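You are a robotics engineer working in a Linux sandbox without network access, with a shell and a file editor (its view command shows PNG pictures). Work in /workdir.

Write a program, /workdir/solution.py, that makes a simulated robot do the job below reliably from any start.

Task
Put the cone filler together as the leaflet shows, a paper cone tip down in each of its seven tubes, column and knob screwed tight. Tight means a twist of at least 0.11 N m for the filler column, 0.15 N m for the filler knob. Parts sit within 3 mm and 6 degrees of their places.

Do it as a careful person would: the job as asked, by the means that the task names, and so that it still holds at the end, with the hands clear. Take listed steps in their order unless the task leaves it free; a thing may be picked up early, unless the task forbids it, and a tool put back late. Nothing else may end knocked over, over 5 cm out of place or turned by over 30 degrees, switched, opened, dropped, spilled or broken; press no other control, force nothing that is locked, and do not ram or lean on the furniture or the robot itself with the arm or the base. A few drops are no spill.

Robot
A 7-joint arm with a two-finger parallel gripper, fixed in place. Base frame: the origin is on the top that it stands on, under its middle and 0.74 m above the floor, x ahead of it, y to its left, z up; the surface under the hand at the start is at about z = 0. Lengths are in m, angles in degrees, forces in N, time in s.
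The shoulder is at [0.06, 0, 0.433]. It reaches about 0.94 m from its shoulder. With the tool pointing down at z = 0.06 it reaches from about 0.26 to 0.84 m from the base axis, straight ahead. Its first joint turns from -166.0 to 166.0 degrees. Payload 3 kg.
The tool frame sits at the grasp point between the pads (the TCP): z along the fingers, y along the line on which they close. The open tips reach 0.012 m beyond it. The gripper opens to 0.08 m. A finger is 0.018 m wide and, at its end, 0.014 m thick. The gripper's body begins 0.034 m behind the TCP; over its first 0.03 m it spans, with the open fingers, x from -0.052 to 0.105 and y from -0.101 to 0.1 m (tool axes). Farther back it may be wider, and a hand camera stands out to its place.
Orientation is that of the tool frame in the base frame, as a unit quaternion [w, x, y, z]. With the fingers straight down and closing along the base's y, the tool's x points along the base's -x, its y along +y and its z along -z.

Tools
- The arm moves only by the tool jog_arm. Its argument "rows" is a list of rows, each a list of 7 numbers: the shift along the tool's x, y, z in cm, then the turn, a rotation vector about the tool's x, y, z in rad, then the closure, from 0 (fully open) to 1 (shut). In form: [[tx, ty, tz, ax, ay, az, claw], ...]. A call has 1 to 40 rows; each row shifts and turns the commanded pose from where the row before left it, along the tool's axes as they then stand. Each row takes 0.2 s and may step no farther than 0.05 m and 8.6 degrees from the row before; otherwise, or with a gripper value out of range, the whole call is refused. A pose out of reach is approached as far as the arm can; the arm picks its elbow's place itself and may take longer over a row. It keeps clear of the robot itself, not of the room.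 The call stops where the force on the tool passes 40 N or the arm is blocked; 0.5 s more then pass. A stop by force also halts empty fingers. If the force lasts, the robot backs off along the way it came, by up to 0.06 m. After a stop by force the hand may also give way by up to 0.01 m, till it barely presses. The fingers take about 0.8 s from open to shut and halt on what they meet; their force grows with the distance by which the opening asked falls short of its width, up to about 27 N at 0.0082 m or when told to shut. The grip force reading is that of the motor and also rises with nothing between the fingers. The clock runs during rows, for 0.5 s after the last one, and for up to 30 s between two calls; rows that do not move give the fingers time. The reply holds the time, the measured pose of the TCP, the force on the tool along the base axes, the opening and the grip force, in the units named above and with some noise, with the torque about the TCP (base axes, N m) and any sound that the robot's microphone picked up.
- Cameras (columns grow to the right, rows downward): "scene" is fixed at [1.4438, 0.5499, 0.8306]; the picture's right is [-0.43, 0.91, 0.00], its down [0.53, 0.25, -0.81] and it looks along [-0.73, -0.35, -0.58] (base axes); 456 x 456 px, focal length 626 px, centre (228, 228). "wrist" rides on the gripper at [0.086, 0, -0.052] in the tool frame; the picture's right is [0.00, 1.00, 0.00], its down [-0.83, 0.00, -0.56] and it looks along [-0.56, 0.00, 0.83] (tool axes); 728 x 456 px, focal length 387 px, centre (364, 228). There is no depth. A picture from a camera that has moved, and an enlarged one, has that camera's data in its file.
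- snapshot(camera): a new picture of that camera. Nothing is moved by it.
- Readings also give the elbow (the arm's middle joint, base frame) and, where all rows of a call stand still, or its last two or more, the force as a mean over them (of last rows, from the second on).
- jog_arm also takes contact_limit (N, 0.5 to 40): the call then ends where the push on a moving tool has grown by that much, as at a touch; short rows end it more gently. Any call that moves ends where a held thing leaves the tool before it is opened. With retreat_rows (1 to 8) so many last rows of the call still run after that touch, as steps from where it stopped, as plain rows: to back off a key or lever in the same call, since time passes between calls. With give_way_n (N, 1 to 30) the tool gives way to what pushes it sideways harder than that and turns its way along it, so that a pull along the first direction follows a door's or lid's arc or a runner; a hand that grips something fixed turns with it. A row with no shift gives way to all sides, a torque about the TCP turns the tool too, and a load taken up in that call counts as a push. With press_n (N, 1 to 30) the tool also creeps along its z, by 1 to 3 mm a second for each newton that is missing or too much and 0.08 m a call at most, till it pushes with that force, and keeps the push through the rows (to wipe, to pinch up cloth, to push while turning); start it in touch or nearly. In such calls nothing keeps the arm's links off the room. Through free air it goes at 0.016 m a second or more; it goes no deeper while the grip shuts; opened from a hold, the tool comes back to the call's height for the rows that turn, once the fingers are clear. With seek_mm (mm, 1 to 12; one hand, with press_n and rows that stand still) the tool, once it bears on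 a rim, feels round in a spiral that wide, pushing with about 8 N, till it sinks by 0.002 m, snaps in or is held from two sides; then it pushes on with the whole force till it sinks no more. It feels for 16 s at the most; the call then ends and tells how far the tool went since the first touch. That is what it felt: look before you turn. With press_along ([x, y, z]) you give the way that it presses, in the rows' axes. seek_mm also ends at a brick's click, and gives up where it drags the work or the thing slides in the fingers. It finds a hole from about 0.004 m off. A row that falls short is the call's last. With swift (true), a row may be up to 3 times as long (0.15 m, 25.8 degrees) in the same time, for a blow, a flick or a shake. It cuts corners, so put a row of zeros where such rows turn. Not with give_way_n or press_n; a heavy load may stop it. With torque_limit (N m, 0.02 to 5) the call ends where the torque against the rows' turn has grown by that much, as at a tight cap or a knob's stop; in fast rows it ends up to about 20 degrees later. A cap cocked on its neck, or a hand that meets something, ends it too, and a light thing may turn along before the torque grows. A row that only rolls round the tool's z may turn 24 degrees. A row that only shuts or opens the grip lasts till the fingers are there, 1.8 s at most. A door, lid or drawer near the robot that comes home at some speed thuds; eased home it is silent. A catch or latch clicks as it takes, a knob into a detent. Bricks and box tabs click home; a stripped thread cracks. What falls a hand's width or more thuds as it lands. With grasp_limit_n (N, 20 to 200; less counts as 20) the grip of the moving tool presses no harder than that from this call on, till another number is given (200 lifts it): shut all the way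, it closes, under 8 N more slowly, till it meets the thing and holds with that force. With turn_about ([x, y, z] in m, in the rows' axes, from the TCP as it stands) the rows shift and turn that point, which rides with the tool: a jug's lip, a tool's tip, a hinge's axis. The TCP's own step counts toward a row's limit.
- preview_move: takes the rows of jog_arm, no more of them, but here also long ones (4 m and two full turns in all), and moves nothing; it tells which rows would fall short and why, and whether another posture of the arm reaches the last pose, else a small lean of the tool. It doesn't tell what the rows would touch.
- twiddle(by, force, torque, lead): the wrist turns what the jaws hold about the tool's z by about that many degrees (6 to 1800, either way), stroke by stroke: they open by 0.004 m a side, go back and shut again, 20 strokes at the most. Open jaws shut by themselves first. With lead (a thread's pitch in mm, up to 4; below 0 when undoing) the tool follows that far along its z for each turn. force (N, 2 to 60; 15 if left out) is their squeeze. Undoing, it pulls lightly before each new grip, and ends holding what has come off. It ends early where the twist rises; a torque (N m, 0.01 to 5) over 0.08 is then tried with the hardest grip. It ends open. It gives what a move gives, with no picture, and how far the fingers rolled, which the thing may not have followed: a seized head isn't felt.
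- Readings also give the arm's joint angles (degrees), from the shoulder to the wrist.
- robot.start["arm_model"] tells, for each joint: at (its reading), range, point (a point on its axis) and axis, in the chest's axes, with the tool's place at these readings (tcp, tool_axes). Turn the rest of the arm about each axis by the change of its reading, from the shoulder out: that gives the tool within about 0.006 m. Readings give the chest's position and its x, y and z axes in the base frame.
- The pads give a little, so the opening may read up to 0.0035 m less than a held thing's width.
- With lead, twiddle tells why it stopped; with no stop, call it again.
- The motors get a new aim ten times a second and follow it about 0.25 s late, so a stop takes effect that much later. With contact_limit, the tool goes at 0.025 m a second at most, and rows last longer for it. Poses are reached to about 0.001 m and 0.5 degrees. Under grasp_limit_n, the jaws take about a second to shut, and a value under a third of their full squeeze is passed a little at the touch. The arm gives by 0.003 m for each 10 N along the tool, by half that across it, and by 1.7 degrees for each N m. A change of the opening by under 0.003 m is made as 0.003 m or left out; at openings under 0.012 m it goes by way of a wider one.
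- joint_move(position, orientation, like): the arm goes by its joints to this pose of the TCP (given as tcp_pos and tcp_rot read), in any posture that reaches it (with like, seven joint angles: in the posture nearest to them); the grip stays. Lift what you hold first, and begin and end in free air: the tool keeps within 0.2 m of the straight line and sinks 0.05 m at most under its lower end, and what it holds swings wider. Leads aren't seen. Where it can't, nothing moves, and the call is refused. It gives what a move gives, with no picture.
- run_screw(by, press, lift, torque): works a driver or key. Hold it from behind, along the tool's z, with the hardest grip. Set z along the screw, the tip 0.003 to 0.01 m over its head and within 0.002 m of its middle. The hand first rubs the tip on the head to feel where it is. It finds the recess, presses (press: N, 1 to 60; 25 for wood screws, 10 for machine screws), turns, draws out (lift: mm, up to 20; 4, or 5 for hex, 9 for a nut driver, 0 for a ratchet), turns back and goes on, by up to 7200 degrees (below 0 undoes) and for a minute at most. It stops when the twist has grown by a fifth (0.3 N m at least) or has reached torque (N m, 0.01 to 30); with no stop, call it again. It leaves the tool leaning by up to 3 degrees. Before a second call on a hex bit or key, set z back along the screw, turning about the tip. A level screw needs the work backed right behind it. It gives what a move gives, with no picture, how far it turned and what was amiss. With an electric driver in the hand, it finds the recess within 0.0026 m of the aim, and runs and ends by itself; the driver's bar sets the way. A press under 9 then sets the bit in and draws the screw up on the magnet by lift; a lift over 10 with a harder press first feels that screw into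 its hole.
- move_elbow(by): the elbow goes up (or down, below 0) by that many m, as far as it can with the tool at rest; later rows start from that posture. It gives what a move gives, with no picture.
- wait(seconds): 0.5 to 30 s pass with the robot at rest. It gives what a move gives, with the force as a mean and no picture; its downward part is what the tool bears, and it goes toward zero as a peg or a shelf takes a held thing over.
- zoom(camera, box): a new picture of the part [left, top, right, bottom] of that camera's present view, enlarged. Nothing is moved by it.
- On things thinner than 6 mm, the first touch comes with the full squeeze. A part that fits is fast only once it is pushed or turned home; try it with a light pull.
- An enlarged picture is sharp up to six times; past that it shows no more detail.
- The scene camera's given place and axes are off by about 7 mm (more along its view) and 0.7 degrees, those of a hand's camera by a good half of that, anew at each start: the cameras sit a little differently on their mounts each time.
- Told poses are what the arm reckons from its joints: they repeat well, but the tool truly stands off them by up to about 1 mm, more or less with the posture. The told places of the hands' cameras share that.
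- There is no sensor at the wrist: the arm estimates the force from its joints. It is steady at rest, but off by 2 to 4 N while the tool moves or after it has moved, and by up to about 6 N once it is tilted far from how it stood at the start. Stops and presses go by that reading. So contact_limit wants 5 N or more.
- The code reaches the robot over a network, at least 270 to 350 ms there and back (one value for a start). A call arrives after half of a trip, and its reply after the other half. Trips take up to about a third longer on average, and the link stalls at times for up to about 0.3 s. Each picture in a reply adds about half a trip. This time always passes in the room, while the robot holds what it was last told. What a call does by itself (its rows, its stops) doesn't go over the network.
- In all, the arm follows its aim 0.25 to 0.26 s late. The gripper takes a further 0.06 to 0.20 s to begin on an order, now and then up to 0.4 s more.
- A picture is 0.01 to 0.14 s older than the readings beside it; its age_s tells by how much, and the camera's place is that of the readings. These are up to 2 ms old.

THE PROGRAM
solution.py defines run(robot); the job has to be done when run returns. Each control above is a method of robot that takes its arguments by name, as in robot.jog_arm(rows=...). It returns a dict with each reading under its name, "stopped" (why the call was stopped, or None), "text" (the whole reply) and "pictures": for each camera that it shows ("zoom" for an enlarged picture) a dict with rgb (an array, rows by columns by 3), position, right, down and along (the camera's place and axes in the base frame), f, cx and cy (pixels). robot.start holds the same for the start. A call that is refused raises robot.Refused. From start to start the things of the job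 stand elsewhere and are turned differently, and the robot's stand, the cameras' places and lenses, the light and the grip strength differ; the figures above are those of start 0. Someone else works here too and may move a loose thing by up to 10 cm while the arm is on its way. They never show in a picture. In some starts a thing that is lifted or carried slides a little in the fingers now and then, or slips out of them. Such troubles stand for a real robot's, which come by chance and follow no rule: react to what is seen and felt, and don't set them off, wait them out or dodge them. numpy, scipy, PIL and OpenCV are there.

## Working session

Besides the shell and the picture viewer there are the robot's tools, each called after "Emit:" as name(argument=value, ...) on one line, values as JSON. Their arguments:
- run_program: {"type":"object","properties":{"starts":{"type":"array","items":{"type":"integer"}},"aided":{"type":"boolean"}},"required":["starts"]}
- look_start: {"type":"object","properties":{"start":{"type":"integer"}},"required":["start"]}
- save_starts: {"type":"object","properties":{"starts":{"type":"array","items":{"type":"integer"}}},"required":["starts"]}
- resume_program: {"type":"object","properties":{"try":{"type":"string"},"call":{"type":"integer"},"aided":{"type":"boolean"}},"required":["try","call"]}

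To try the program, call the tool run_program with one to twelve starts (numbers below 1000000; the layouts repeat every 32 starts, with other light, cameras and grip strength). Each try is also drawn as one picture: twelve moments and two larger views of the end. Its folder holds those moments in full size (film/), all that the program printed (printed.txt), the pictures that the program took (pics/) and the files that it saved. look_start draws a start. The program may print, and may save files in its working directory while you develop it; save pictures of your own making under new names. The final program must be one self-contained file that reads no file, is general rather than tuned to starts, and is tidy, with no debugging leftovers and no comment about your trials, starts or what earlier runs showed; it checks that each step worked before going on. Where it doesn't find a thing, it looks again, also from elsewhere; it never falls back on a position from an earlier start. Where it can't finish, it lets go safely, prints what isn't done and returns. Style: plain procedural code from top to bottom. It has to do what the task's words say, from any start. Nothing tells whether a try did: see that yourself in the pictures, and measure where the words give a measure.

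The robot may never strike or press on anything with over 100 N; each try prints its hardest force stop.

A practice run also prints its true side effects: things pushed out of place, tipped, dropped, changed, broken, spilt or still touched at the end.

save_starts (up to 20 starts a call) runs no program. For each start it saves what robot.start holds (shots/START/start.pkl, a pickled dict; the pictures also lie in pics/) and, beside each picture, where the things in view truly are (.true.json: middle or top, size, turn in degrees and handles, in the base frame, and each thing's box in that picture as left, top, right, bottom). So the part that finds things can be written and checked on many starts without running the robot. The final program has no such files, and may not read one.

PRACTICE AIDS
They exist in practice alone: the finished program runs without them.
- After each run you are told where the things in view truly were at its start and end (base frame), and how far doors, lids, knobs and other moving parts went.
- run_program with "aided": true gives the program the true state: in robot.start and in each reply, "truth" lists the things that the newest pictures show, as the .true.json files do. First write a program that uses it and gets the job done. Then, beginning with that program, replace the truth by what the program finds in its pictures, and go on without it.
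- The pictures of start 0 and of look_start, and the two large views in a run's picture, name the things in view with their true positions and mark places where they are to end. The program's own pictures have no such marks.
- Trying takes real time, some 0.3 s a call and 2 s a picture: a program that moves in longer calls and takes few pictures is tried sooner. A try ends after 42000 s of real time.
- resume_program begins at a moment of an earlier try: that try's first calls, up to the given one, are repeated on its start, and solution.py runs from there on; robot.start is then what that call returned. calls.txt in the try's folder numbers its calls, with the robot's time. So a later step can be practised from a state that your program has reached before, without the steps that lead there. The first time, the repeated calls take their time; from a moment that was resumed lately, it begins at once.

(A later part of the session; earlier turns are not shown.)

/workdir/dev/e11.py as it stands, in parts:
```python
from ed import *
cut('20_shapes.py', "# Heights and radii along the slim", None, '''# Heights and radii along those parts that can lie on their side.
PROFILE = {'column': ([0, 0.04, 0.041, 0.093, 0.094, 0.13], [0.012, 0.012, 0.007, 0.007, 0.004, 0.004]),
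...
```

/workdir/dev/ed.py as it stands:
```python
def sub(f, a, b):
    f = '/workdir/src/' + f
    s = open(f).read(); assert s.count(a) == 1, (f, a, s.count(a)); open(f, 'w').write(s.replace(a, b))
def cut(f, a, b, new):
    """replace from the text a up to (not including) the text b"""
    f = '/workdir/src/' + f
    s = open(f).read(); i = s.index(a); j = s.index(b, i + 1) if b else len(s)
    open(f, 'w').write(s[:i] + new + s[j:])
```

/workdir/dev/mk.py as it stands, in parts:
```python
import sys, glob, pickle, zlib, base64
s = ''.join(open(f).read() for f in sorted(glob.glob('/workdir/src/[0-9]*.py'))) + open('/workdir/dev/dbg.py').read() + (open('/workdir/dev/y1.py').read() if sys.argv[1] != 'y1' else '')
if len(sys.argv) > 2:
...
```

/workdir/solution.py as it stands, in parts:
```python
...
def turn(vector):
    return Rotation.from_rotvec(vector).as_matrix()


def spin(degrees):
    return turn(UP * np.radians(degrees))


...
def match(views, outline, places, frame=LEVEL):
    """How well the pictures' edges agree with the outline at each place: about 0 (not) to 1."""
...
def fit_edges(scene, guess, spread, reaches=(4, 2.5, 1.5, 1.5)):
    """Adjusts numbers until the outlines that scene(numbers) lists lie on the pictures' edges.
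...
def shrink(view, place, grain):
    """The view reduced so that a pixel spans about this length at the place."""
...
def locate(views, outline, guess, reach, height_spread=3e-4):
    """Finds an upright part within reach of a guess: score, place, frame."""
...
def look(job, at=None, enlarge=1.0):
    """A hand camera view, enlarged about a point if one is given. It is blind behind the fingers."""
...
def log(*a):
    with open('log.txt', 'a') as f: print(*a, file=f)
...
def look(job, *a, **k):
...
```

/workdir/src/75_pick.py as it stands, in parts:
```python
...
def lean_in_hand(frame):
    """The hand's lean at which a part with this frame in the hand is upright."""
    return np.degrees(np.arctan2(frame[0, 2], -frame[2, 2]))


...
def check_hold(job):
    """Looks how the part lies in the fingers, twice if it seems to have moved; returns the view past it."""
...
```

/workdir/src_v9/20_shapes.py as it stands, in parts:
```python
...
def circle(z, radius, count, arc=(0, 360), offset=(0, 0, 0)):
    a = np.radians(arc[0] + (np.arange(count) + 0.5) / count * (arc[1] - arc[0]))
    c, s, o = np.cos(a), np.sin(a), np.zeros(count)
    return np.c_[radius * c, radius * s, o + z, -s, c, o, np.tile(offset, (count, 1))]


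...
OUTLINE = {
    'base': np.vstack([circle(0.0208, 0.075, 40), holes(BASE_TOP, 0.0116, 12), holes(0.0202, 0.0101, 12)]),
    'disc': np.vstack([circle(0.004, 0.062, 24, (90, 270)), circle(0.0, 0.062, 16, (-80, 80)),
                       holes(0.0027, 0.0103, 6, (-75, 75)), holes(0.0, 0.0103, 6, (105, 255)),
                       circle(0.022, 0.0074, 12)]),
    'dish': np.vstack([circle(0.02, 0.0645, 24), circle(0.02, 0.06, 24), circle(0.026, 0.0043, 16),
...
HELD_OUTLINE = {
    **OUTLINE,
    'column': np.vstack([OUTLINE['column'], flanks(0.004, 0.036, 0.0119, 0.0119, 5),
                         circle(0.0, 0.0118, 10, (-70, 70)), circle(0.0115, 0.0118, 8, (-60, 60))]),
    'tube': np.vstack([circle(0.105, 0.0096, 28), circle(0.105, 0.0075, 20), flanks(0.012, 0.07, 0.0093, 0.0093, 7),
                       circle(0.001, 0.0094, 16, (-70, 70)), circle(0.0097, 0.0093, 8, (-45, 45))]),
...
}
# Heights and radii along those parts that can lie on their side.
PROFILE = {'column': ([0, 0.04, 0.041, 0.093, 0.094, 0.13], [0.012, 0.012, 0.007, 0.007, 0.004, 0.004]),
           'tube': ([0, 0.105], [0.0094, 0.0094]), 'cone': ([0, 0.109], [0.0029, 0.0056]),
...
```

```bash
cd /workdir; cat src/75_pick.py src/80_place.py
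```

```text
# ---------------------------------------------------------------- picking up

# Height of the grip over the part's foot, the part's width there, and the opening on the way in.
GRIP = {'column': (0.0975, 0.014, 0.03), 'disc': (0.0185, 0.03, 0.045), 'tube': (0.1, 0.019, 0.028),
        'cone': (0.092, 0.0115, 0.022), 'dish': (0.0245, 0.03, 0.045), 'knob': (0.02, 0.031, 0.044)}
# Height of the part's foot when it is let go on the filler, and the opening that lets it go.
RELEASE = {'column': (0.028, 0.024), 'disc': (0.103, 0.04), 'tube': (0.016, 0.024),
           'cone': (0.045, 0.02), 'dish': (0.117, 0.04), 'knob': (0.15, 0.044)}
# How high the hand stops over a grip, and the foot of a part over the filler, before they sink straight down.
HOVER, OVER_FILLER = 0.07, 0.175
MOST_LEAN = {'column': 35, 'disc': 42, 'tube': 49, 'cone': 49, 'dish': 35, 'knob': 35}
ENLARGE = {'disc': 1.0, 'dish': 1.0, 'column': 1.4, 'tube': 1.5, 'cone': 1.5, 'knob': 1.7}


def ranked_stances(points, place, opening, lean, depth=HOVER, headings=None, favourite=0):
    """Stances in which the tool sinks to a place by a depth, and their costs: the roomiest and easiest first."""
    radial, points = bearing(place - SHOULDER), around(points, place)
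    headings = radial + np.arange(-180, 180, 12) if headings is None else headings
    stances = [np.array([*place, heading, lean]) for heading in headings]
    costs = [crowding(s, opening, points) + abs(wrap(s[3] - radial - favourite)) / (30 if favourite else 180) for s in stances]
    options = [(costs[k] + descents(raised(stances[k], depth), depth)[1].min(initial=50), stances[k])
               for k in np.argsort(costs)[:8] if costs[k] < np.inf]
    return sorted(options, key=lambda option: option[0])


def cheapest(options, limit=200):
    """The stances of a list of costs and stances, the best first, without those that would hit something."""
    log('cheapest', [(round(float(c), 1), s.round(2).tolist()) for c, s in sorted(options, key=lambda option: option[0])[:2]])
    return [stance for cost, stance in sorted(options, key=lambda option: option[0]) if cost < limit]


def seat_stances(job, part, seat, place, lean, headings=None):
    """Stances in which to let a part go at its seat. The column is in the way of those beside it only."""
    kind = part['kind']
    points = obstacles(job, [part] + ([] if kind in ('tube', 'cone') else parts_of(job, 'column', 'set')))
    height, opening = RELEASE[kind]
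    return ranked_stances(points, place, opening, lean, OVER_FILLER - height, headings, 100 if kind in SCREWED else 0)


def grip_stances(job, part, seat):
    """Costs and stances that take a part, with a lean that also suits its seat on the filler."""
    kind, options = part['kind'], []
    height, _, opening = GRIP[kind]
    points = obstacles(job, [part])
    for lean in range(-14, MOST_LEAN[kind] + 1, 7):
        ends = seat_stances(job, part, seat, flat(seat) + UP * (RELEASE[kind][0] + height), lean)
        lift = 0 if kind in SLIM else 0.007 * np.sin(np.radians(abs(lean)))
        slant = max(lean / 12, -lean / 3) * (1 if kind in ('tube', 'cone') else 3)
        options += [(cost + ends[0][0] + slant, stance)
                    for cost, stance in ranked_stances(points, part['place'] + UP * (height + lift), opening, lean)[:5] if ends]
    log('grips', [(round(float(c), 1), s[3:].round().tolist()) for c, s in sorted(options, key=lambda option: option[0])[:3]])
    return options


def moved_with(stance, before, after):
    """A stance at a part, once that is elsewhere. It turns along with a lying part."""
    angle = wrap(bearing(after['frame'][:, 2]) - bearing(before['frame'][:, 2])) if is_lying(before) else 0
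    return np.array([*(after['place'] + spin(angle) @ (stance[:3] - before['place'])), stance[3] + angle, stance[4]])


def sight(job, part, reach, earlier=()):
    """Looks for a part close to where it was, with the help of earlier views; returns the view.

    A lying knob shows the hand nothing but its round top, which says less than the views that found it.
    """
    kind = part['kind']
    if kind == 'knob' and is_lying(part):
        return None
    view = look(job) if is_lying(part) else look(job, part['place'] + UP * (GRIP[kind][0] * 0.8), ENLARGE[kind])
    score, place, frame = pin_down([view], part, reach)
    if earlier and not is_lying(part) and gap(place, part['place']) < 0.003:
        _, place, frame = refine([view, *earlier], OUTLINE[kind], place, frame, 2e-5)
    log('sight', kind, round(float(score), 2), mm(place - part['place']), mm(place))
    if score < least_score(part) - (0.15 if earlier else 0) or gap(place, part['place']) > 0.04:
        raise Trouble(f'the {kind} is not where it was')
    part['place'], part['frame'] = place, frame
    return view


def shut_on(job, kind):
    """Closes the jaws on a part: on paper as lightly as they can, else with all their force."""
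    width = set_jaws(job, 0, grasp_limit_n=20 if kind == 'cone' else 200)
    if not max(-0.006, -GRIP[kind][1] / 2) < width - GRIP[kind][1] < 0.003:
        set_jaws(job, GRIP[kind][2])
        raise Trouble(f'the jaws missed the {kind}')


def pick_up(job, part, stances):
    """Takes a part in the first of these stances that the arm gets to; returns that stance."""
    kind, before = part['kind'], dict(part)
    set_jaws(job, GRIP[kind][2])
    planned = next((stance for stance in stances[:6] if travel(job, raised(stance, HOVER), depth=HOVER)), None)
    if planned is None:
        raise Trouble(f'the {kind} is out of reach')
    view = sight(job, part, 0.015)
    stance = raised(moved_with(planned, before, part), BULK[kind][-1][1] + 0.024 - GRIP[kind][0])
    move(job, stance[:3], tool_axes(stance))
    sight(job, part, 0.003, [view])
    stance = moved_with(planned, before, part)
    if not any(move(job, stance[:3], tool_axes(stance), step=0.004, contact_limit=8) for _ in range(2)):
        raise Trouble(f'the hand met something on its way down to the {kind}')
    shut_on(job, kind)
    job['fixed'] = np.vstack([job['fixed'], *(pillar(*cylinder) for cylinder in holder(part))])
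    part.update(state='held', knocked=is_lying(part), offset=job['axes'].T @ (part['place'] - job['place']) * [1, 0, 1],
                turn=job['axes'].T @ part['frame'])
    job['held'] = part
    move(job, job['aim'][0] + UP * 0.035, step=0.01)
    return stance


def hand_view(view, kind):
    """A view given in the tool's frame, where a held part stands still. Slim parts show in front of the fingers."""
    place, axes = view['tool']
    fingers = [] if kind in SLIM else [(cloud - place) @ axes for cloud in view['blind']]
    return make_view(view, (view['eye'] - place) @ axes, axes.T @ view['axes'], fingers)


def lean_in_hand(frame):
    """The hand's lean at which a part with this frame in the hand is upright."""
    return np.degrees(np.arctan2(frame[0, 2], -frame[2, 2]))


def likeliest_hold(views, held):
    """Tries how the held part may have slid or pivoted; returns the offset and turn that suit the views best.

    A part that slid looks much like one that pivoted, which it seldom does unless it met something.
    """
    coarse, whole = [shrink(view, np.zeros(3), 0.0005) for view in views], HELD_OUTLINE[held['kind']]
    outline = whole[~whole[:, 6:].any(1)]
    best = (match(coarse, outline, held['offset'], held['turn'])[0] + 0.1, held['offset'], held['turn'])
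    hangs = held['kind'] in ('tube', 'cone') and not held['knocked']
    sideways = [0.0] if hangs else np.arange(-0.008, 0.0081, 0.001)
    aside, along = (a.ravel() for a in np.meshgrid(sideways, np.arange(-0.02, 0.04, 0.0005)))
    for pitch in [0.0] if hangs else np.arange(-24, 24.1, 0.75):
        frame = tip(pitch) @ held['turn']
        offsets = tip(pitch) @ held['offset'] + np.outer(aside, np.cross([0, 1, 0], frame[:, 2])) - np.outer(along, frame[:, 2])
        doubt = abs(aside) * 10 + abs(pitch) * 0.003 + (0 if held['knocked'] else 0.12 * (abs(pitch) > 1) + 0.06 * (along < -0.002))
        scores = match(coarse, outline, offsets, frame) - doubt
        if scores.max() > best[0] and lean_in_hand(frame) < 52:
            best = (scores.max(), offsets[scores.argmax()], frame)
    return search(coarse, whole, *best[1:])[1:]


def fit_hold(views, kind, offset, frame):
    """Fits a near guess of the held part's offset and turn to the views: score, offset, turn."""
    def pose(v):
        return v[:3] + turn(v[3:6]) @ offset, turn(v[3:6]) @ frame @ spin(v[6])

    spread = [0.0003, 0.0003, 0.0005] + ([0.002] * 3 if kind == 'knob' else [0.005, 0.008, 0.005]) + [3]
    numbers, _ = fit_edges(lambda v: [(view, HELD_OUTLINE[kind], *pose(v)) for view in views], np.zeros(7), spread)
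    return match([shrink(view, np.zeros(3), 0.0005) for view in views], HELD_OUTLINE[kind], *pose(numbers))[0], *pose(numbers)


def check_hold(job):
    """Looks how the part lies in the fingers, twice if it seems to have moved; returns the view past it."""
    held, view = job['held'], look(job)
    views = [hand_view(view, held['kind'])]
    offset, frame = likeliest_hold(views, held)
    if np.linalg.norm(offset - held['offset']) > 0.0025:
        rise(job, 0.04)
        view = look(job)
        views.append(hand_view(view, held['kind']))
        offset, frame = likeliest_hold(views, held)
    score, offset, frame = fit_hold(views, held['kind'], offset, frame)
    log('held', held['kind'], len(views), 'score %.2f' % score, 'moved', mm(offset - held['offset']), 'turned', np.degrees(Rotation.from_matrix(frame @ held['turn'].T).as_rotvec()).round(1), 'offset', mm(offset), 'SLID' * int(np.linalg.norm(offset - held['offset']) > 0.0025))
    held.update(offset=offset, turn=frame, knocked=False)
    return past_held(job, view)


# ---------------------------------------------------------------- putting in

# The twist that the screws are given, and the least that they then have to stand.
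TWIST = {'column': (0.16, 0.125), 'knob': (0.22, 0.17)}
LEAD = 0.00125


def holding(job, foot, heading):
    """The tool's pose that has the held part upright with its foot at a place."""
    axes = tool_axes([0, 0, 0, heading, lean_in_hand(job['held']['turn'])])
    axes = turn(np.cross(axes @ job['held']['turn'][:, 2], UP)) @ axes
    return foot - axes @ job['held']['offset'], axes


def lined_up(job, frame):
    """The headings at which the held part's holes lie over those of a frame."""
    axes = holding(job, np.zeros(3), 0)[1]
    return bearing(frame[:, 0]) - bearing(axes @ job['held']['turn'][:, 0]) + np.arange(7) * PITCH


def carry(job, seat, frame, failed):
    """Brings the held part upright over a seat, by choice not at a heading that has failed; returns the hand's heading."""
    part, height = job['held'], RELEASE[job['held']['kind']][0]
    place = flat(seat) + UP * holding(job, UP * height, 0)[0][2]
    options = seat_stances(job, part, seat, place, lean_in_hand(part['turn']), None if frame is None else lined_up(job, frame))
    options.sort(key=lambda option: option[0] + 5 * sum(abs(wrap(option[1][3] - other)) < 20 for other in failed))
    log('ends', [(round(float(c), 1), s[3:].round().tolist()) for c, s in options[:3]])
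    for _, stance in options[:4]:
        if travel(job, stance_of(*holding(job, flat(seat) + UP * OVER_FILLER, stance[3])), depth=OVER_FILLER - height):
            return stance[3]
    raise Trouble(f"the {part['kind']} could not be brought to the filler")


def steer(job, foot, heading, step=0.003):
    """Takes the held part's foot to a place, aiming off by as much as the arm lags sideways."""
    lag = flat(held_pose(job, job['aim'])[0] - held_pose(job)[0])
    return move(job, *holding(job, foot + lag, heading), step=step, contact_limit=6)


def lower(job, foot, heading, step=0.003):
    """Lowers the held part until its foot is at a place or it meets something twice; tells whether it got there."""
    if not steer(job, foot, heading, step):
        rise(job, 0.002)
        steer(job, foot, heading, step)
    log('lowered', mm(held_pose(job)[0] - foot))
    return held_pose(job)[0][2] < foot[2] + 0.002


def feel_in(job):
    """Feels round with the held part for the hole under it."""
    take_readings(job, job['robot'].jog_arm(rows=[[0] * 6 + [job['claw']]] * 3, press_n=7, seek_mm=4,
                                            press_along=(job['axes'].T @ -UP).tolist()))


def sink(job, foot, heading, step=0.003):
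    """Lowers the held part into a hole, and feels for it if it meets the rim; tells whether it went in."""
    arrived = lower(job, foot, heading, step)
    if arrived or job['held']['kind'] == 'cone':
        return arrived
    feel_in(job)
    reached = held_pose(job)[0]
    log('FELT', mm(reached - foot))
    return reached[2] < foot[2] + 0.002 or lower(job, flat(reached) + UP * foot[2], heading, step)


def find_mouth(job, view, kind, seat):
    """Where this view puts the way in to a seat, and the seat itself. If that is hidden, the filler's rims are checked."""
    base, lean = job['base'], lean_in_hand(job['held']['turn'])
    if kind in ('disc', 'dish') or lean < -35 or (kind == 'cone' and lean > 45):
        outline = np.vstack([OUTLINE['base'][:40], lifted(OUTLINE['disc'][:40], SEAT['disc'])][:1 + is_set(job, 'disc')])
        shown = inside(view, trace(view, outline, base['place'][None], LEVEL)[0]).mean()
        score = search([shrink(view, seat, 0.001)], outline, grid(base['place'], 0.002, 0.0005))[0] * 0.6 / np.clip(shown, 0.01, 0.6)
        log('filler seen', round(shown, 2), round(score, 2))
        if shown > 0.1 and score < 0.3:
            raise Trouble('the filler is not where it was')
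        return flat(seat), flat(seat)
    mark = {'column': 'base', 'tube': 'disc', 'cone': 'tube', 'knob': 'dish'}[kind]
    guess = flat(seat if kind == 'cone' else base['place']) + UP * SEAT[mark]
    score, place, frame = locate([view], OUTLINE[mark], guess, 0.005, 0.0007)
    log('mouth', mark, round(score, 2), mm(place - guess), round(wrap(bearing(frame[:, 0]) - bearing(base['frame'][:, 0]), PITCH), 1))
    if score < (0.25 if mark == 'disc' else 0.45):
        raise Trouble('the filler is not where it was')
    seat = flat(seat + place - guess)
    mouths = flat(place) + HOLES @ frame.T
    return mouths[gap(mouths, seat).argmin()] if kind == 'tube' else seat, seat


def set_on_thread(job, axis, heading):
    """Lowers the held column or knob onto its stud and starts its thread; tells whether it went on.

    The thread pulls the part true with a jerk as it takes, so the hand is centred first.
    """
    kind = job['held']['kind']
    lower(job, axis + UP * SEAT[kind], heading, 0.002)
    if kind == 'knob' or held_pose(job)[0][2] > RELEASE[kind][0] + 0.0025:
        feel_in(job)
    foot = held_pose(job)[0]
    log('FOOT', mm(foot - axis))
    if not -0.005 < foot[2] - RELEASE[kind][0] < 0.0025 or (kind == 'column' and gap(foot, axis) > 0.002):
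        return False
    for _ in range(3):
        steer(job, foot if kind == 'knob' else axis + UP * foot[2], heading)
    log('settled', mm(held_pose(job)[0] - axis))
    down = job['axes'].T @ -UP
    rows = [[*(down * 0.004), *(down * 0.07), job['claw']]] * 20
    take_readings(job, job['robot'].jog_arm(rows=np.array(rows).tolist(), turn_about=job['held']['offset'].tolist()))
    return True


def set_in(job, mouth, seat, heading):
    """Lowers the held part through a mouth to where it is let go; tells whether it got there."""
    kind = job['held']['kind']
    for height in (0.008, 0.003):
        steer(job, mouth + UP * (MOUTH[kind] + height), heading, 0.01)
    if kind in SCREWED:
        return set_on_thread(job, mouth, heading)
    if not sink(job, mouth + UP * (MOUTH[kind] - 0.01), heading):
        return False
    if kind == 'tube':
        lower(job, seat + UP * (BASE_TOP + 0.005), heading, 0.005)
    return sink(job, (seat if kind in SLIM else flat(held_pose(job)[0])) + UP * RELEASE[kind][0], heading, 0.004)


def put_in(job, seat):
    """Brings the held part to its seat and sets it in; returns the hand's heading."""
    part, kind = job['held'], job['held']['kind']
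    frame, failed = job['base']['frame'] if kind in ('disc', 'dish') else None, []
    for _ in range(4):
        offset, heading = part['offset'], carry(job, seat, frame, failed)
        for height in {'column': (0.08, 0.047), 'tube': (0.14, 0.08), 'cone': (0.135,)}.get(kind, (OVER_FILLER,)):
            if height < OVER_FILLER and not lower(job, flat(seat) + UP * height, heading, 0.01):
                part['knocked'] = True
                rise(job, 0.02)
            mouth, seat = find_mouth(job, check_hold(job), kind, seat)
            if np.linalg.norm(part['offset'] - offset) > 0.004:
                break
        else:
            if frame is not None:
                heading += min(wrap(lined_up(job, frame) - heading), key=abs)
            if set_in(job, mouth, seat, heading):
                return heading
            log('NOT IN')
            failed.append(heading)
            part['knocked'] = True
            rise(job, MOUTH[kind] + 0.015 - held_pose(job)[0][2])
    raise Trouble(f'the {kind} would not go in')


def let_go(job, state, opening):
    part = job['held']
    part['place'], part['frame'] = held_pose(job)
    part['state'], job['held'] = state, None
    set_jaws(job, opening)
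    return part


def stands_twist(job, twist):
    """Takes hold and turns on; tells whether the twist rose that high."""
    opening = job['reply']['gripper_width']
    set_jaws(job, 0)
    reply = job['robot'].jog_arm(rows=[[0, 0, 0, 0, 0, 0.035, 1]] * 25, torque_limit=twist)
    take_readings(job, reply)
    set_jaws(job, opening)
    return 'torque' in str(reply['stopped']) or 'twist' in str(reply['stopped'])


def unwind(job, place, heading):
    """Turns the open hand back, against the sense of screwing in, and brings it down to a place."""
    now = stance_of(*job['aim'])[3]
    for share in (0.5, 1.0):
        move(job, place + UP * 0.002, tool_axes([0, 0, 0, now + share * ((heading - now + 60) % 360 - 60), 0]))
    move(job, place, contact_limit=8)


def screw_down(job, part, heading):
    """Turns a part that stands on its thread until it is tight."""
    kind, foot = part['kind'], part['place'].copy()
    wanted, least = TWIST[kind]
    unwind(job, foot + UP * GRIP[kind][0], heading)
    for _ in range(7):
        to_go = (foot[2] - SEAT[kind]) / LEAD * 360
        reply = job['robot'].twiddle(by=float(np.clip(to_go + 200, 450, 900)), force=60, torque=wanted, lead=LEAD * 1000)
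        take_readings(job, reply)
        job['claw'] = 1 - reply['gripper_width'] / 0.08
        foot[2] = max(SEAT[kind], foot[2] - reply['fingers rolled'] / 360 * LEAD)
        unwind(job, foot + UP * GRIP[kind][0], heading)
        if (reply['stopped'] or foot[2] == SEAT[kind]) and stands_twist(job, least):
            job['tight'].add(kind)
            return
    raise Trouble(f'the {kind} did not come tight')


def check_seat(job, part, seat):
    """Draws the hand up and looks whether the part sits in its seat."""
    kind = part['kind']
    rise(job, 0.05 if kind in SLIM else 0.07)
    view = look(job, seat + UP * BULK[kind][-1][1] * 0.9, ENLARGE[kind])
    outline = OUTLINE[kind][:28] if kind == 'cone' else OUTLINE[kind]
    score, place, frame = locate([view], outline, seat, 0.005, 0.0003 if kind == 'cone' else 0.002)
    log('SEATED', kind, round(score, 2), mm(place - seat), round(wrap(bearing(frame[:, 0]) - bearing(job['base']['frame'][:, 0]), PITCH), 1))
    if score < IN_PLACE[kind] - 0.07 or gap(place, seat) > 0.005 or abs(place - seat)[2] > 0.004:
        lose(job, part, 'does not seem to sit right')
    part['place'] = seat
    if kind == 'column':
        score, place, frame = locate([look(job)], OUTLINE['base'], job['base']['place'], 0.005)
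        log('base', round(score, 2), mm(place - job['base']['place']), round(wrap(bearing(frame[:, 0]) - bearing(job['base']['frame'][:, 0]), PITCH), 1))
        job['base'].update(place=place, frame=frame)
```

```bash
cd /workdir; cat src/85_stray.py src/90_run.py; cat dev/dbg.py dev/y1.py dev/y6.py dev/l7.py
```

```text
# ---------------------------------------------------------------- setting down and taking up again

# How far from its foot a lying part is taken to raise it, and the most that the hand can lean at the knob.
TOP_GRIP = {'column': 0.083, 'tube': 0.094, 'cone': 0.094, 'knob': 0.0185}
KNOB_LEANS = (-22, 42)


def set_down(job):
    """Stands the held part on the table: a slim one on a free spot, any other where it was."""
    part, points = job['held'], obstacles(job)
    kind, height = part['kind'], holding(job, np.zeros(3), 0)[0][2]
    options = [option for spot in (job['spots'] if kind in SLIM else [flat(part['place'])])
               for option in ranked_stances(points, spot + UP * height, GRIP[kind][2], lean_in_hand(part['turn']))[:2]]
    for stance in cheapest(options)[:6]:
        if travel(job, stance_of(*holding(job, flat(stance[:3]) + UP * 0.06, stance[3]))):
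            check_hold(job)
            for height, step in ((0.008, 0.01), (0.0005, 0.002)):
                steer(job, flat(stance[:3]) + UP * height, stance[3], step)
            let_go(job, 'stray', GRIP[kind][2])
            stand_up(part)
            rise(job, 0.05)
            return
    raise Trouble(f'no place was found to set the {kind} down')


def stand_up(part):
    """Notes that a part which was let go has settled upright on the table."""
    part.update(place=flat(middle_of(part)), frame=spin(bearing(part['frame'][:, 0])))


def lay_down(job, options):
    """Lets the held part go in the best of these stances."""
    kind = job['held']['kind']
    for stance in cheapest(options)[:6]:
        if travel(job, raised(stance, 0.04)):
            move(job, stance[:3] + UP * 0.0005, step=0.004, contact_limit=8)
            let_go(job, 'stray', GRIP[kind][2] + 0.01)
            rise(job, 0.04)
            return
    raise Trouble(f'no place was found to lay the {kind}')


def grips_across(points, part, alongs, postures):
    """Costs and stances that take a lying part this far from its foot, with the fingers just clear of the table."""
    options, points = [], around(points, part['place'])
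    for along, (flip, lean) in itertools.product(alongs, postures):
        height = 0.0015 + 0.012 * np.cos(np.radians(lean)) + 0.009 * abs(np.sin(np.radians(lean)))
        stance = np.array([*(part['place'] + part['frame'][:, 2] * along)[:2], height, bearing(part['frame'][:, 2]) + flip, lean])
        options.append((crowding(stance, GRIP[part['kind']][2], points) + min(least_strain(raised(stance, 0.07)), 50), stance))
    return options


def grips_to_raise(points, part):
    """Grips near the top of a lying part, leaning so far that the hand can then bring it upright."""
    postures = [(0, 30), (0, 35), (0, 40)] if part['kind'] in SLIM else [(0, KNOB_LEANS[1]), (180, KNOB_LEANS[0])]
    return grips_across(points, part, [TOP_GRIP[part['kind']]], postures)


def lay_elsewhere(job, part):
    """Takes a lying part wherever there is room for it, and lays it where and how it is easier to raise."""
    kind, points, options = part['kind'], obstacles(job, [part]), []
    alongs = [0.055, 0.07, 0.085] if kind in SLIM else [TOP_GRIP[kind]]
    stance = pick_up(job, part, cheapest(grips_across(points, part, alongs, itertools.product((0, 180), (0, 15, 30, -15)))))
    for free, swing in itertools.product(job['spots'], map(spin, range(0, 360, 30))):
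        laid = {**part, 'place': free + swing @ (part['place'] - flat(middle_of(part))), 'frame': swing @ part['frame']}
        near = around(points, free)
        end = moved_with(stance, part, laid)
        room = min(gap(near, middle).min(initial=1.0) - radius for middle, radius, _ in footprint(laid))
        cost = min(cost for cost, _ in grips_to_raise(near, laid)) + crowding(end, 0.04, near) + 50 * np.exp(-room / 0.01)
        options.append((cost, end))
    lay_down(job, options)


def raise_part(job, part):
    """Takes up a lying part. A cone stays in the hand; a tube or the column is stood up, the knob tipped onto its foot."""
    if not cheapest(grips_to_raise(obstacles(job, [part]), part), 30):
        lay_elsewhere(job, part)
    points = obstacles(job, [part])
    stance = pick_up(job, part, cheapest(grips_to_raise(points, part)))
    if part['kind'] == 'knob':
        lean = sum(KNOB_LEANS) - stance[4]
        lay_down(job, [option for spot in job['spots'] for option in ranked_stances(points, spot + UP * 0.023, 0.054, lean)[:2]])
        stand_up(part)
    elif part['kind'] != 'cone':
        set_down(job)


def draw_out(job, dish):
    """Drags the dish away from the robot's foot, with the shut fingers inside its rim."""
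    points, options = obstacles(job, [dish]), []
    for heading in bearing(dish['place']) + np.arange(-60, 61, 15):
        way = spin(heading)[:, 0]
        hook = np.array([*(dish['place'] + way * 0.042)[:2], 0.028, heading, MOST_LEAN['dish']])
        room = gap(points, dish['place'] + way * 0.05).min() - BULK['dish'][0][0]
        options.append((crowding(hook, 0, points) + 50 * np.exp(-room / 0.01), hook))
    set_jaws(job, 0)
    for hook in cheapest(options)[:3]:
        if travel(job, raised(hook, 0.03)) and move(job, hook[:3], step=0.004, contact_limit=8):
            way = spin(hook[3])[:, 0]
            move(job, hook[:3] + way * 0.06, step=0.005, contact_limit=12)
            dish['place'] = flat(job['place']) - way * 0.053
            rise(job, 0.03)
            return


def fetch(job, kind, seat):
    """Gets a part into the hand: strays first, unless the job is stuck."""
    strays, loose = parts_of(job, kind, 'stray'), parts_of(job, kind, 'loose')
    free = (strays or loose) if job['stalled'] < 2 else (loose or strays)
    if not free:
        raise Trouble(f'no {kind} was found')
    part = min(free, key=lambda part: abs(gap(part['place'], SHOULDER) - 0.5))
    if is_lying(part):
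        raise_part(job, part)
    if kind == 'dish' and gap(part['place'], 0) < 0.25 and not cheapest(grip_stances(job, part, seat), 20):
        draw_out(job, part)
    if not job['held']:
        pick_up(job, part, cheapest(grip_stances(job, part, seat)))


# ---------------------------------------------------------------- the job

# Setbacks in a row, with no step gained, after which the job is given up.
PATIENCE = 6


def fit_part(job, kind, hole):
    seat = seat_of(job, kind, hole)
    if job['held'] and job['held']['kind'] != kind:
        set_down(job)
    if not job['held']:
        fetch(job, kind, seat)
    job['tight'].discard(kind)
    heading = put_in(job, seat)
    part = let_go(job, 'set', RELEASE[kind][1])
    part['hole'] = hole
    if kind in SCREWED:
        screw_down(job, part, heading)
    check_seat(job, part, seat)


def retighten(job, part):
    """Goes back to a column or knob that is on its thread but not tight."""
    kind, seat = part['kind'], seat_of(job, part['kind'], None)
    set_jaws(job, RELEASE[kind][1])
    for _, stance in seat_stances(job, part, seat, part['place'] + UP * GRIP[kind][0], 0)[:4]:
        if travel(job, raised(stance, 0.06)):
            screw_down(job, part, stance[3])
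            check_seat(job, part, seat)
            return
    raise Trouble(f'the {kind} is out of reach')


def assemble(job):
    """Does, in order, those steps that are still open. Tubes and cones are looked over before the dish hides them."""
    for k, (kind, hole) in enumerate(STEPS):
        if kind == 'dish' and not job['covered']:
            review_filler(job, job['base']['place'])
            job['covered'] = all(is_set(job, *step) for step in STEPS[:k])
            if not job['covered']:
                raise Trouble('a tube or a cone is missing from the filler')
        if not is_set(job, kind, hole):
            fit_part(job, kind, hole)
        elif kind in SCREWED and kind not in job['tight']:
            retighten(job, part_in(job, kind))


def recover(job):
    """Readies the hand to look round. A part stays in it, unless it is large or was in it at the last setback too."""
    held = job['held']
    if not held:
        set_jaws(job, max(0.024, job['reply']['gripper_width']))
    elif held['kind'] in ('disc', 'dish') or held is job['kept']:
        set_down(job)
    job['kept'] = job['held']


def withdraw(job):
    """Lets go of what is still in the hand, as low as it can, and takes the hand clear."""
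    if job['held']:
        with contextlib.suppress(Trouble):
            set_down(job)
    if job['held']:
        job['held'] = None
        move(job, flat(job['aim'][0]) + UP * 0.02, step=0.01, contact_limit=6)
    set_jaws(job, max(0.03, job['reply']['gripper_width']))
    for stance in way_up(stance_of(*job['aim']), 0.3)[1:]:
        move(job, stance[:3])


def open_steps(job):
    return [kind if hole is None else f'{kind} {hole + 1}' for kind, hole in STEPS
            if not is_set(job, kind, hole) or (kind in SCREWED and kind not in job['tight'])]


def run(robot):
    job = {'robot': robot, 'claw': 0.0, 'mount': np.zeros(6), 'fixed': robot_stand(), 'spots': [], 'barred': [],
           'base': None, 'parts': [], 'racks': {'cone': [], 'tube': []}, 'held': None, 'kept': None, 'tight': set(),
           'covered': False, 'setbacks': 0, 'stalled': 0}
    take_readings(job, robot.start)
    fewest = len(STEPS)
    while open_steps(job) and job['stalled'] < PATIENCE:
        try:
            recover(job)
            survey(job)
            assemble(job)
        except (Trouble, robot.Refused) as trouble:
            print(f'Setback: {trouble}')
            job['setbacks'] += 1
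        job['stalled'] = 1 if len(open_steps(job)) < fewest else job['stalled'] + 1
        fewest = min(fewest, len(open_steps(job)))
    withdraw(job)
    print('Not done: ' + ', '.join(open_steps(job)) if open_steps(job) else 'The cone filler is put together.')


import pickle as _pk, time as _time, base64 as _b64, zlib as _zl
_N = [0]; _CALLS = [0]; _T0 = _time.process_time()
np.set_printoptions(precision=4, suppress=True, linewidth=200)
def log(*a):
    with open('log.txt', 'a') as f: print(*a, file=f)
def keep(view, name, **more):
    d = {k: view[k] for k in ('rgb', 'eye', 'axes', 'f', 'cx', 'cy', 'tool', 'blind') if k in view}
    d.update(more)
    _pk.dump(d, open('%03d_%s.pkl' % (_N[0], name), 'wb')); _N[0] += 1
def mm(v): return np.round(np.asarray(v) * 1000, 1).tolist()
class _Counted:
    def __init__(s, r): s.last = ''; s.truth = None; s._r = r; s.start = r.start; s.Refused = r.Refused
    def __getattr__(s, n):
        f = getattr(s._r, n)
        def g(**k):
            try: r = f(**k)
            except s._r.Refused as e:
                log('  REFUSED', n, str(e)[:150]); raise
            _CALLS[0] += 1; s.last = n
            if r.get('pictures'): s.truth = r.get('truth')
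            if n in ('twiddle',) or k.get('seek_mm') or 'ound' in r['text'] or 'heard' in r['text']: log('  TEXT', n, ' | '.join(l for l in r['text'].split('\n') if l.split(':')[0] not in ('clock','tcp_pos','tcp_rot','contact_force','moment','gripper_width','finger_force','joint angles','elbow','chest position','chest axes')))
            return r
        return g
def mark(job, name):
    d = {k: v for k, v in job.items() if k != 'robot'}
    d['reply'] = {k: v for k, v in d['reply'].items() if k != 'pictures'}
    _pk.dump((d, _CALLS[0], {k: job['robot'].start['pictures']['wrist'][k] for k in ('f', 'cx', 'cy')}), open('mark_%s.pkl' % name, 'wb')); log('MARK', name, _CALLS[0], 'cpu %.0f' % (_time.process_time() - _T0))
def restore(robot):
    job, _CALLS[0], lens = _pk.loads(_zl.decompress(_b64.b64decode(_STATE)))
    job['robot'] = _Counted(robot); job['robot'].start = {'pictures': {'wrist': lens}}
    for k, v in dict(barred=[], stalled=0, spots=[], racks={'tube': [], 'cone': []}, kept=None, covered=False, setbacks=0, tight={p['kind'] for p in job['parts'] if p['state'] == 'set'}).items(): job.setdefault(k, v)
    for p in job['parts']:
        if p['state'] == 'set' and 'hole' not in p:
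            p['hole'] = None if p['kind'] not in ('tube', 'cone') else int(np.argmin([gap(p['place'], seat_of(job, 'tube', k)) for k in range(7)]))
    return job
_take = take_readings
def take_readings(job, reply, aim=None):
    r = reply
    try: ok = _take(job, reply, aim)
    except Trouble:
        log('  #%d LOST t%.0f' % (_CALLS[0], r['clock']), mm(job['place']), r['gripper_width'], r['stopped']); raise
    log('  #%d %s t%.0f' % (_CALLS[0], getattr(job['robot'], 'last', '')[:4], r['clock']), np.round(stance_of(job['place'], job['axes']) * [1000, 1000, 1000, 1, 1], 1).tolist(), 'q', np.round(r['joint angles']).astype(int).tolist(), 'F', r['contact_force'], 'M', r['moment'], 'w', r['gripper_width'], r['finger_force'], '' if ok else 'NOT', r['stopped'] or '')
    return ok
_look = look
def look(job, *a, **k):
    v = _look(job, *a, **k); log('  look', _N[0]); tr = job['robot'].truth; keep(v, 'look', parts=job.get('parts'), mount=job['mount'], truth=tr)
    if tr and job['held']:
        th = tr['things'] if isinstance(tr, dict) else tr
        foot, frame = held_pose(job); mid = foot + frame[:, 2] * BULK[job['held']['kind']][-1][1] / 2
        t = min(th, key=lambda t: np.linalg.norm(np.array(t.get('centre', [9, 9, 9])) - mid))
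        d = (np.array(t['centre']) - mid)
        log('  true', t['name'], mm(job['axes'].T @ d), 'tilt', t.get('tilt'), 'OFF' * int(np.linalg.norm(d) > 0.0028))
    return v
_fit, _survey, _recover, _run0 = fit_part, survey, recover, run
def fit_part(job, kind, hole):
    log('STEP', kind, hole)
    try: _fit(job, kind, hole)
    except Trouble as t:
        log('TROUBLE', t); mark(job, 'trouble%d' % _CALLS[0]); raise
    mark(job, '%s%s' % (kind, '' if hole is None else hole))
def survey(job):
    try: _survey(job)
    except Trouble as t:
        log('TROUBLE', t); raise
    mark(job, 'stock%d' % _CALLS[0] if job['setbacks'] else 'survey')
def go_on(job, first=0):
    for job['setbacks'] in range(first, 8):
        try:
            if job['setbacks']: recover(job); survey(job)
            assemble(job); print('done'); break
        except Trouble as trouble: print('Setback:', trouble)
def guarded(f):
    def g(robot):
        import traceback
        try: f(robot)
        except Exception: log(traceback.format_exc()); print('EXC', traceback.format_exc()[-400:])
    return g
run = guarded(lambda robot: _run0(_Counted(robot)))

_gs = grip_stances
_seen = set()
def grip_stances(job, part, seat):
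    o = _gs(job, part, seat); k = part['kind']
    if k == 'dish' and k not in _seen and gap(part['place'], 0) < 0.25:
        _seen.add(k); return []
    want = {'disc': 42, 'knob': 35 if job['base']['place'][1] < -0.2 else 21, 'cone': 49 if len(parts_of(job, 'cone', 'set')) % 2 else None}.get(k)
    return [(c + (0 if want is None or s[4] == want else 30), s) for c, s in o]
from lib import *
import re
from multiprocessing import Pool
K=OUTLINE['knob']
def sides(z,n,a,b): return np.vstack([circle(z,0.0157,n,(a,b)),circle(z,0.0157,n,(-b,-a))])
V={'old':K,
 'f':np.vstack([K,sides(0.012,8,30,70)]),
 'g':np.vstack([K,sides(0.0115,8,25,65),circle(0.023,0.0157,8,(-50,50))]),
 'h':np.vstack([K,sides(0.0115,12,25,65),circle(0.023,0.0157,8,(-50,50)),circle(0,0.011,6,(-40,40))]),
 'i':np.vstack([K,sides(0.0115,12,20,55),circle(0.023,0.0157,12,(-50,50)),circle(0.025,0.0137,6,(-50,50)),circle(0,0.011,6,(-40,40))])}
cases=[]
for run in sorted(glob.glob('/workdir/runs/05[67]*')+glob.glob('/workdir/runs/061*')):
    k=None
    for l in open(run+'/log.txt'):
        m=re.match(r'  look (\d+)',l)
        if m: k=int(m.group(1))
        if l.startswith('held knob'): cases.append((run,k-('knob 2' in l))); break
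cases.append(('/workdir/runs/061_start107',136))
def one(c):
    v=load(c[0]+'/%03d_look.pkl'%c[1]); held=[p for p in v['parts'] if p['state']=='held'][0]; hv=hand_view(v,'knob'); out=f'{c[0][-8:]} l{lean_in_hand(held["turn"]):3.0f}'
    co=[shrink(hv,np.zeros(3),0.0005)]
    for n,O in V.items():
        HELD_OUTLINE['knob']=O
        out+=f' | {n}'
        for slid in (0,0.004,0.008):
            h={**held,'offset':held['offset']+slid*held['turn'][:,2]}
            o,f=likeliest_hold([hv],h); s,o,f=fit_hold([hv],'knob',o,f)
            out+=f' {np.linalg.norm(o-held["offset"])*1000:2.0f}'
    return out
with Pool(2) as p:
    for o in p.imap(one,cases): print(o)
```

```bash
cd /workdir; grep -n -B3 -A3 "^held knob" runs/057_start99/log.txt | cut -c1-220; grep -n -B3 -A3 "^held knob" runs/056_start70/log.txt | cut -c1-220; cd dev; time python3 l7.py
```

```text
804-  #456 join t930 [450.6, -27.0, 194.9, -268.1, -0.2] q [-9, 4, 5, 158, -1, 18, -96] F [1.0, -1.2, -2.1] M [0.14, 0.03, 0.03] w 0.031 31.1  
805-  look 98
806-  true guide disc [1.2, 0.9, 114.2] tilt 0 OFF
807:held knob 1 score 0.63 moved [0.4, 0.0, 0.0] turned [-0.  -0.1  0. ] offset [0.7, 0.0, 20.2] 
808-mouth dish 0.72 [-1.1, 0.7, -0.6] 0.3
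809-  #458 jog_ t934 [450.0, -26.9, 180.0, -268.1, 0.0] q [-9, 7, 4, 158, -2, 14, -94] F [0.7, 1.4, -0.1] M [-0.21, 0.13, -0.03] w 0.031 31.1  
810-  #459 jog_ t935 [449.4, -26.2, 175.6, -268.1, 0.0] q [-9, 8, 4, 158, -3, 14, -94] F [0.9, 0.5, 0.5] M [-0.13, 0.1, 0.07] w 0.031 30.4  
805-  #456 join t922 [428.6, -120.8, 195.4, 77.7, -0.0] q [-22, 4, 4, 158, -1, 18, -95] F [1.0, 0.1, 0.0] M [0.07, 0.15, -0.12] w 0.0303 33.1  
806-  look 99
807-  true guide disc [0.4, -0.1, 114.9] tilt 0 OFF
808:held knob 1 score 0.74 moved [1.1, -0.1, 0.1] turned [ 0.  -0.8 -0. ] offset [0.8, -0.1, 20.1] 
809-mouth dish 0.73 [0.3, -0.1, 0.0] 0.2
810-  #458 jog_ t925 [429.3, -120.0, 179.7, 77.7, 0.7] q [-21, 7, 3, 158, -4, 15, -92] F [1.9, 0.7, -0.8] M [0.16, 0.24, -0.16] w 0.0303 33.2  
811-  #459 jog_ t926 [428.9, -120.8, 174.6, 77.7, 0.6] q [-22, 8, 3, 158, -4, 14, -92] F [2.1, 1.5, -0.5] M [-0.01, 0.13, -0.05] w 0.0303 33.1  
start106 l  0 | old  1  1  1 | f  0  1  1 | g  1  1  1 | h  1  1  1 | i  2  2  2
start110 l  0 | old  0  3  3 | f  1  3  3 | g  1  0  0 | h  1  1  1 | i  1  3  3
start129 l -0 | old  1  0  0 | f  1  1  1 | g  1  0  0 | h  1  1  1 | i  1  2  2
start139 l  0 | old  1  1  1 | f  1  1  1 | g  1  0  0 | h  1  2  2 | i  1  2  2
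start141 l -0 | old  1  2  2 | f  1  3  3 | g  1  1  1 | h  1  1  1 | i  1  1  1
start143 l -0 | old  1  1  1 | f  1  0  0 | g  0  0  0 | h  1  0  0 | i  1  1  1
start164 l -0 | old  1  1  1 | f  0  1  1 | g  1  1  1 | h  1  1  1 | i  1  1  1
start168 l  0 | old  0  1  1 | f  1  1  1 | g  0  1  1 | h  1  1  1 | i  1  2  2
start174 l -0 | old  1  1  1 | f  1  1  1 | g  1  1  1 | h  1  1  1 | i  1  1  1
_start46 l  0 | old  1  1  1 | f  1  1  1 | g  1  1  1 | h  1  1  1 | i  1  1  1
_start70 l -0 | old  1  1  1 | f  4  4  4 | g  3  3  3 | h  4  4  4 | i  4  4  4
start106 l -0 | old  0  0  0 | f  1  1  1 | g  1  1  1 | h  1  1  1 | i  1  1  1
start139 l  0 | old  0  0  0 | f  1  1  1 | g  1  1  1 | h  1  1  1 | i  1  1  1
start143 l  0 | old  1  1  1 | f  1  1  1 | g  1  0  0 | h  1  0  0 | i  1  2  2
start164 l -0 | old  1  1  1 | f  1  1  1 | g  1  1  1 | h  1  1  1 | i  1  1  1
start168 l  0 | old  0  1  1 | f  1  1  1 | g  0  1  1 | h  1  1  1 | i  1  1  1
_start34 l -0 | old  0  0  0 | f  1  1  1 | g  1  1  1 | h  1  1  1 | i  1  1  1
_start37 l  0 | old  0  1  1 | f  1  1  1 | g  1  0  0 | h  1  1  1 | i  1  3  3
_start41 l  7 | old  0  1  1 | f  1  1  1 | g  0  1  1 | h  0  1  1 | i  1  1  1
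_start47 l -0 | old  1  1  1 | f  1  1  1 | g  1  1  1 | h  1  1  1 | i  1  1  1
_start70 l -0 | old  1  2  2 | f  1  2  2 | g  1  1  1 | h  1  2  2 | i  2  2  2
_start99 l -0 | old  0  4  4 | f  4  4  4 | g  3  3  3 | h  3  3  3 | i  5  5  5
start102 l 21 | old  0  2  2 | f  0  0  0 | g  0  1  1 | h  0  1  1 | i  0  0  0
start107 l 35 | old 13 13 13 | f  0  5  5 | g  0  5  5 | h  0  1  1 | i  0  1  1
start108 l 21 | old  0  8  8 | f  1  5  5 | g  1  3  3 | h  1  1  1 | i  1  1  1
_start98 l 35 | old  0  0  0 | f  0  0  0 | g  0  0  0 | h  0  0  0 | i  0  0  0
start107 l 35 | old 12 12 12 | f  6  6  6 | g  5  5  5 | h  0  2  2 | i  0  2  2
real	7m59.237s
user	11m8.756s
sys	2m12.349s
```

```bash
cd /workdir; cp -r src src_v10; cd dev; cat > /tmp/p.py <<'EOF'
import sys; sys.path.insert(0, '/workdir/dev')
from ed import *
sub('20_shapes.py', "# Heights and radii along those parts that can lie on their side.\n",
"""# A leaning hand also sees the near side of the knob that it holds.
KNOB_ASLANT = np.vstack([OUTLINE['knob'], circle(0.0115, 0.0157, 12, (25, 65)), circle(0.0115, 0.0157, 12, (-65, -25)),
                         circle(0.023, 0.0157, 8, (-50, 50)), circle(0.0, 0.011, 6, (-40, 40))])
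# Heights and radii along those parts that can lie on their side.
""")
sub('75_pick.py', "def likeliest_hold(views, held):",
"""def held_outline(held):
    return KNOB_ASLANT if held['kind'] == 'knob' and lean_in_hand(held['turn']) > 15 else HELD_OUTLINE[held['kind']]


def likeliest_hold(views, held):""")
sub('75_pick.py', "for view in views], HELD_OUTLINE[held['kind']]\n", "for view in views], held_outline(held)\n")
cut('75_pick.py', "def fit_hold(views, kind, offset, frame):", "def check_hold(job):",
'''def fit_hold(views, held, offset, frame):
    """Fits a near guess of the held part's offset and turn to the views."""
    def pose(v):
        return v[:3] + turn(v[3:6]) @ offset, turn(v[3:6]) @ frame @ spin(v[6])

    spread = [0.0003, 0.0003, 0.0005] + ([0.002] * 3 if held['kind'] == 'knob' else [0.005, 0.008, 0.005]) + [3]
    numbers, _ = fit_edges(lambda v: [(view, held_outline(held), *pose(v)) for view in views], np.zeros(7), spread)
    return pose(numbers)


''')
sub('75_pick.py', "score, offset, frame = fit_hold(views, held['kind'], offset, frame)", "offset, frame = fit_hold(views, held, offset, frame)")
sub('75_pick.py', "'score %.2f' % score, 'moved'", "'score %.2f' % match([shrink(v, np.zeros(3), 0.0005) for v in views], held_outline(held), offset, frame)[0], 'moved'")
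sub('80_place.py', """        score, place, frame = locate([look(job)], OUTLINE['base'], job['base']['place'], 0.005)
        log('base', round(score, 2), """, """        _, place, frame = locate([look(job)], OUTLINE['base'], job['base']['place'], 0.005)
        log('base', round(_, 2), """)
EOF
python3 /tmp/p.py; cd ..; python3 dev/mk.py y1; python3 -c "
import ast;ast.parse(open('solution.py').read())"; grep -n "fit_hold\|held_outline" src/*.py | cut -c1-160; cat dev/st.py
```

```text
src/75_pick.py:125:def held_outline(held):
src/75_pick.py:134:    coarse, whole = [shrink(view, np.zeros(3), 0.0005) for view in views], held_outline(held)
src/75_pick.py:150:def fit_hold(views, held, offset, frame):
src/75_pick.py:156:    numbers, _ = fit_edges(lambda v: [(view, held_outline(held), *pose(v)) for view in views], np.zeros(7), spread)
src/75_pick.py:170:    offset, frame = fit_hold(views, held, offset, frame)
src/75_pick.py:171:    log('held', held['kind'], len(views), 'score %.2f' % match([shrink(v, np.zeros(3), 0.0005) for v in views], held_outline(held), offset, f
import sys,glob,re,collections,numpy as np
D=collections.defaultdict(list)
for r in sys.argv[1:]:
  for f in glob.glob(f'/workdir/runs/{r}*/log.txt'):
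    for l in open(f):
        m=re.match(r'(SEATED|sight|mouth|filler seen|review|stray) ?(\w+)?(?: None| \d)? (?:[\d.]+ )?([\d.]+) ?(\[.*?\])?',l) if not l.startswith('held') else re.match(r'(held) (\w+) \d score ([\d.]+) moved (\[.*?\])',l)
        if m: D[m[1],m[2] if m[1]!='filler seen' else ''].append((float(m[3]), eval(m[4]) if m[4] else [0,0,0]))
for k in sorted(D):
    s=np.array([x[0] for x in D[k]]); o=np.array([x[1] for x in D[k]])
    print('%-18s n%3d low'%(' '.join(k),len(s)),np.sort(s)[:4],'med %.2f'%np.median(s),'xy',np.sort(np.hypot(o[:,0],o[:,1]))[-3:].round(1),'z',np.percentile(o[:,2],[0,100]))
```

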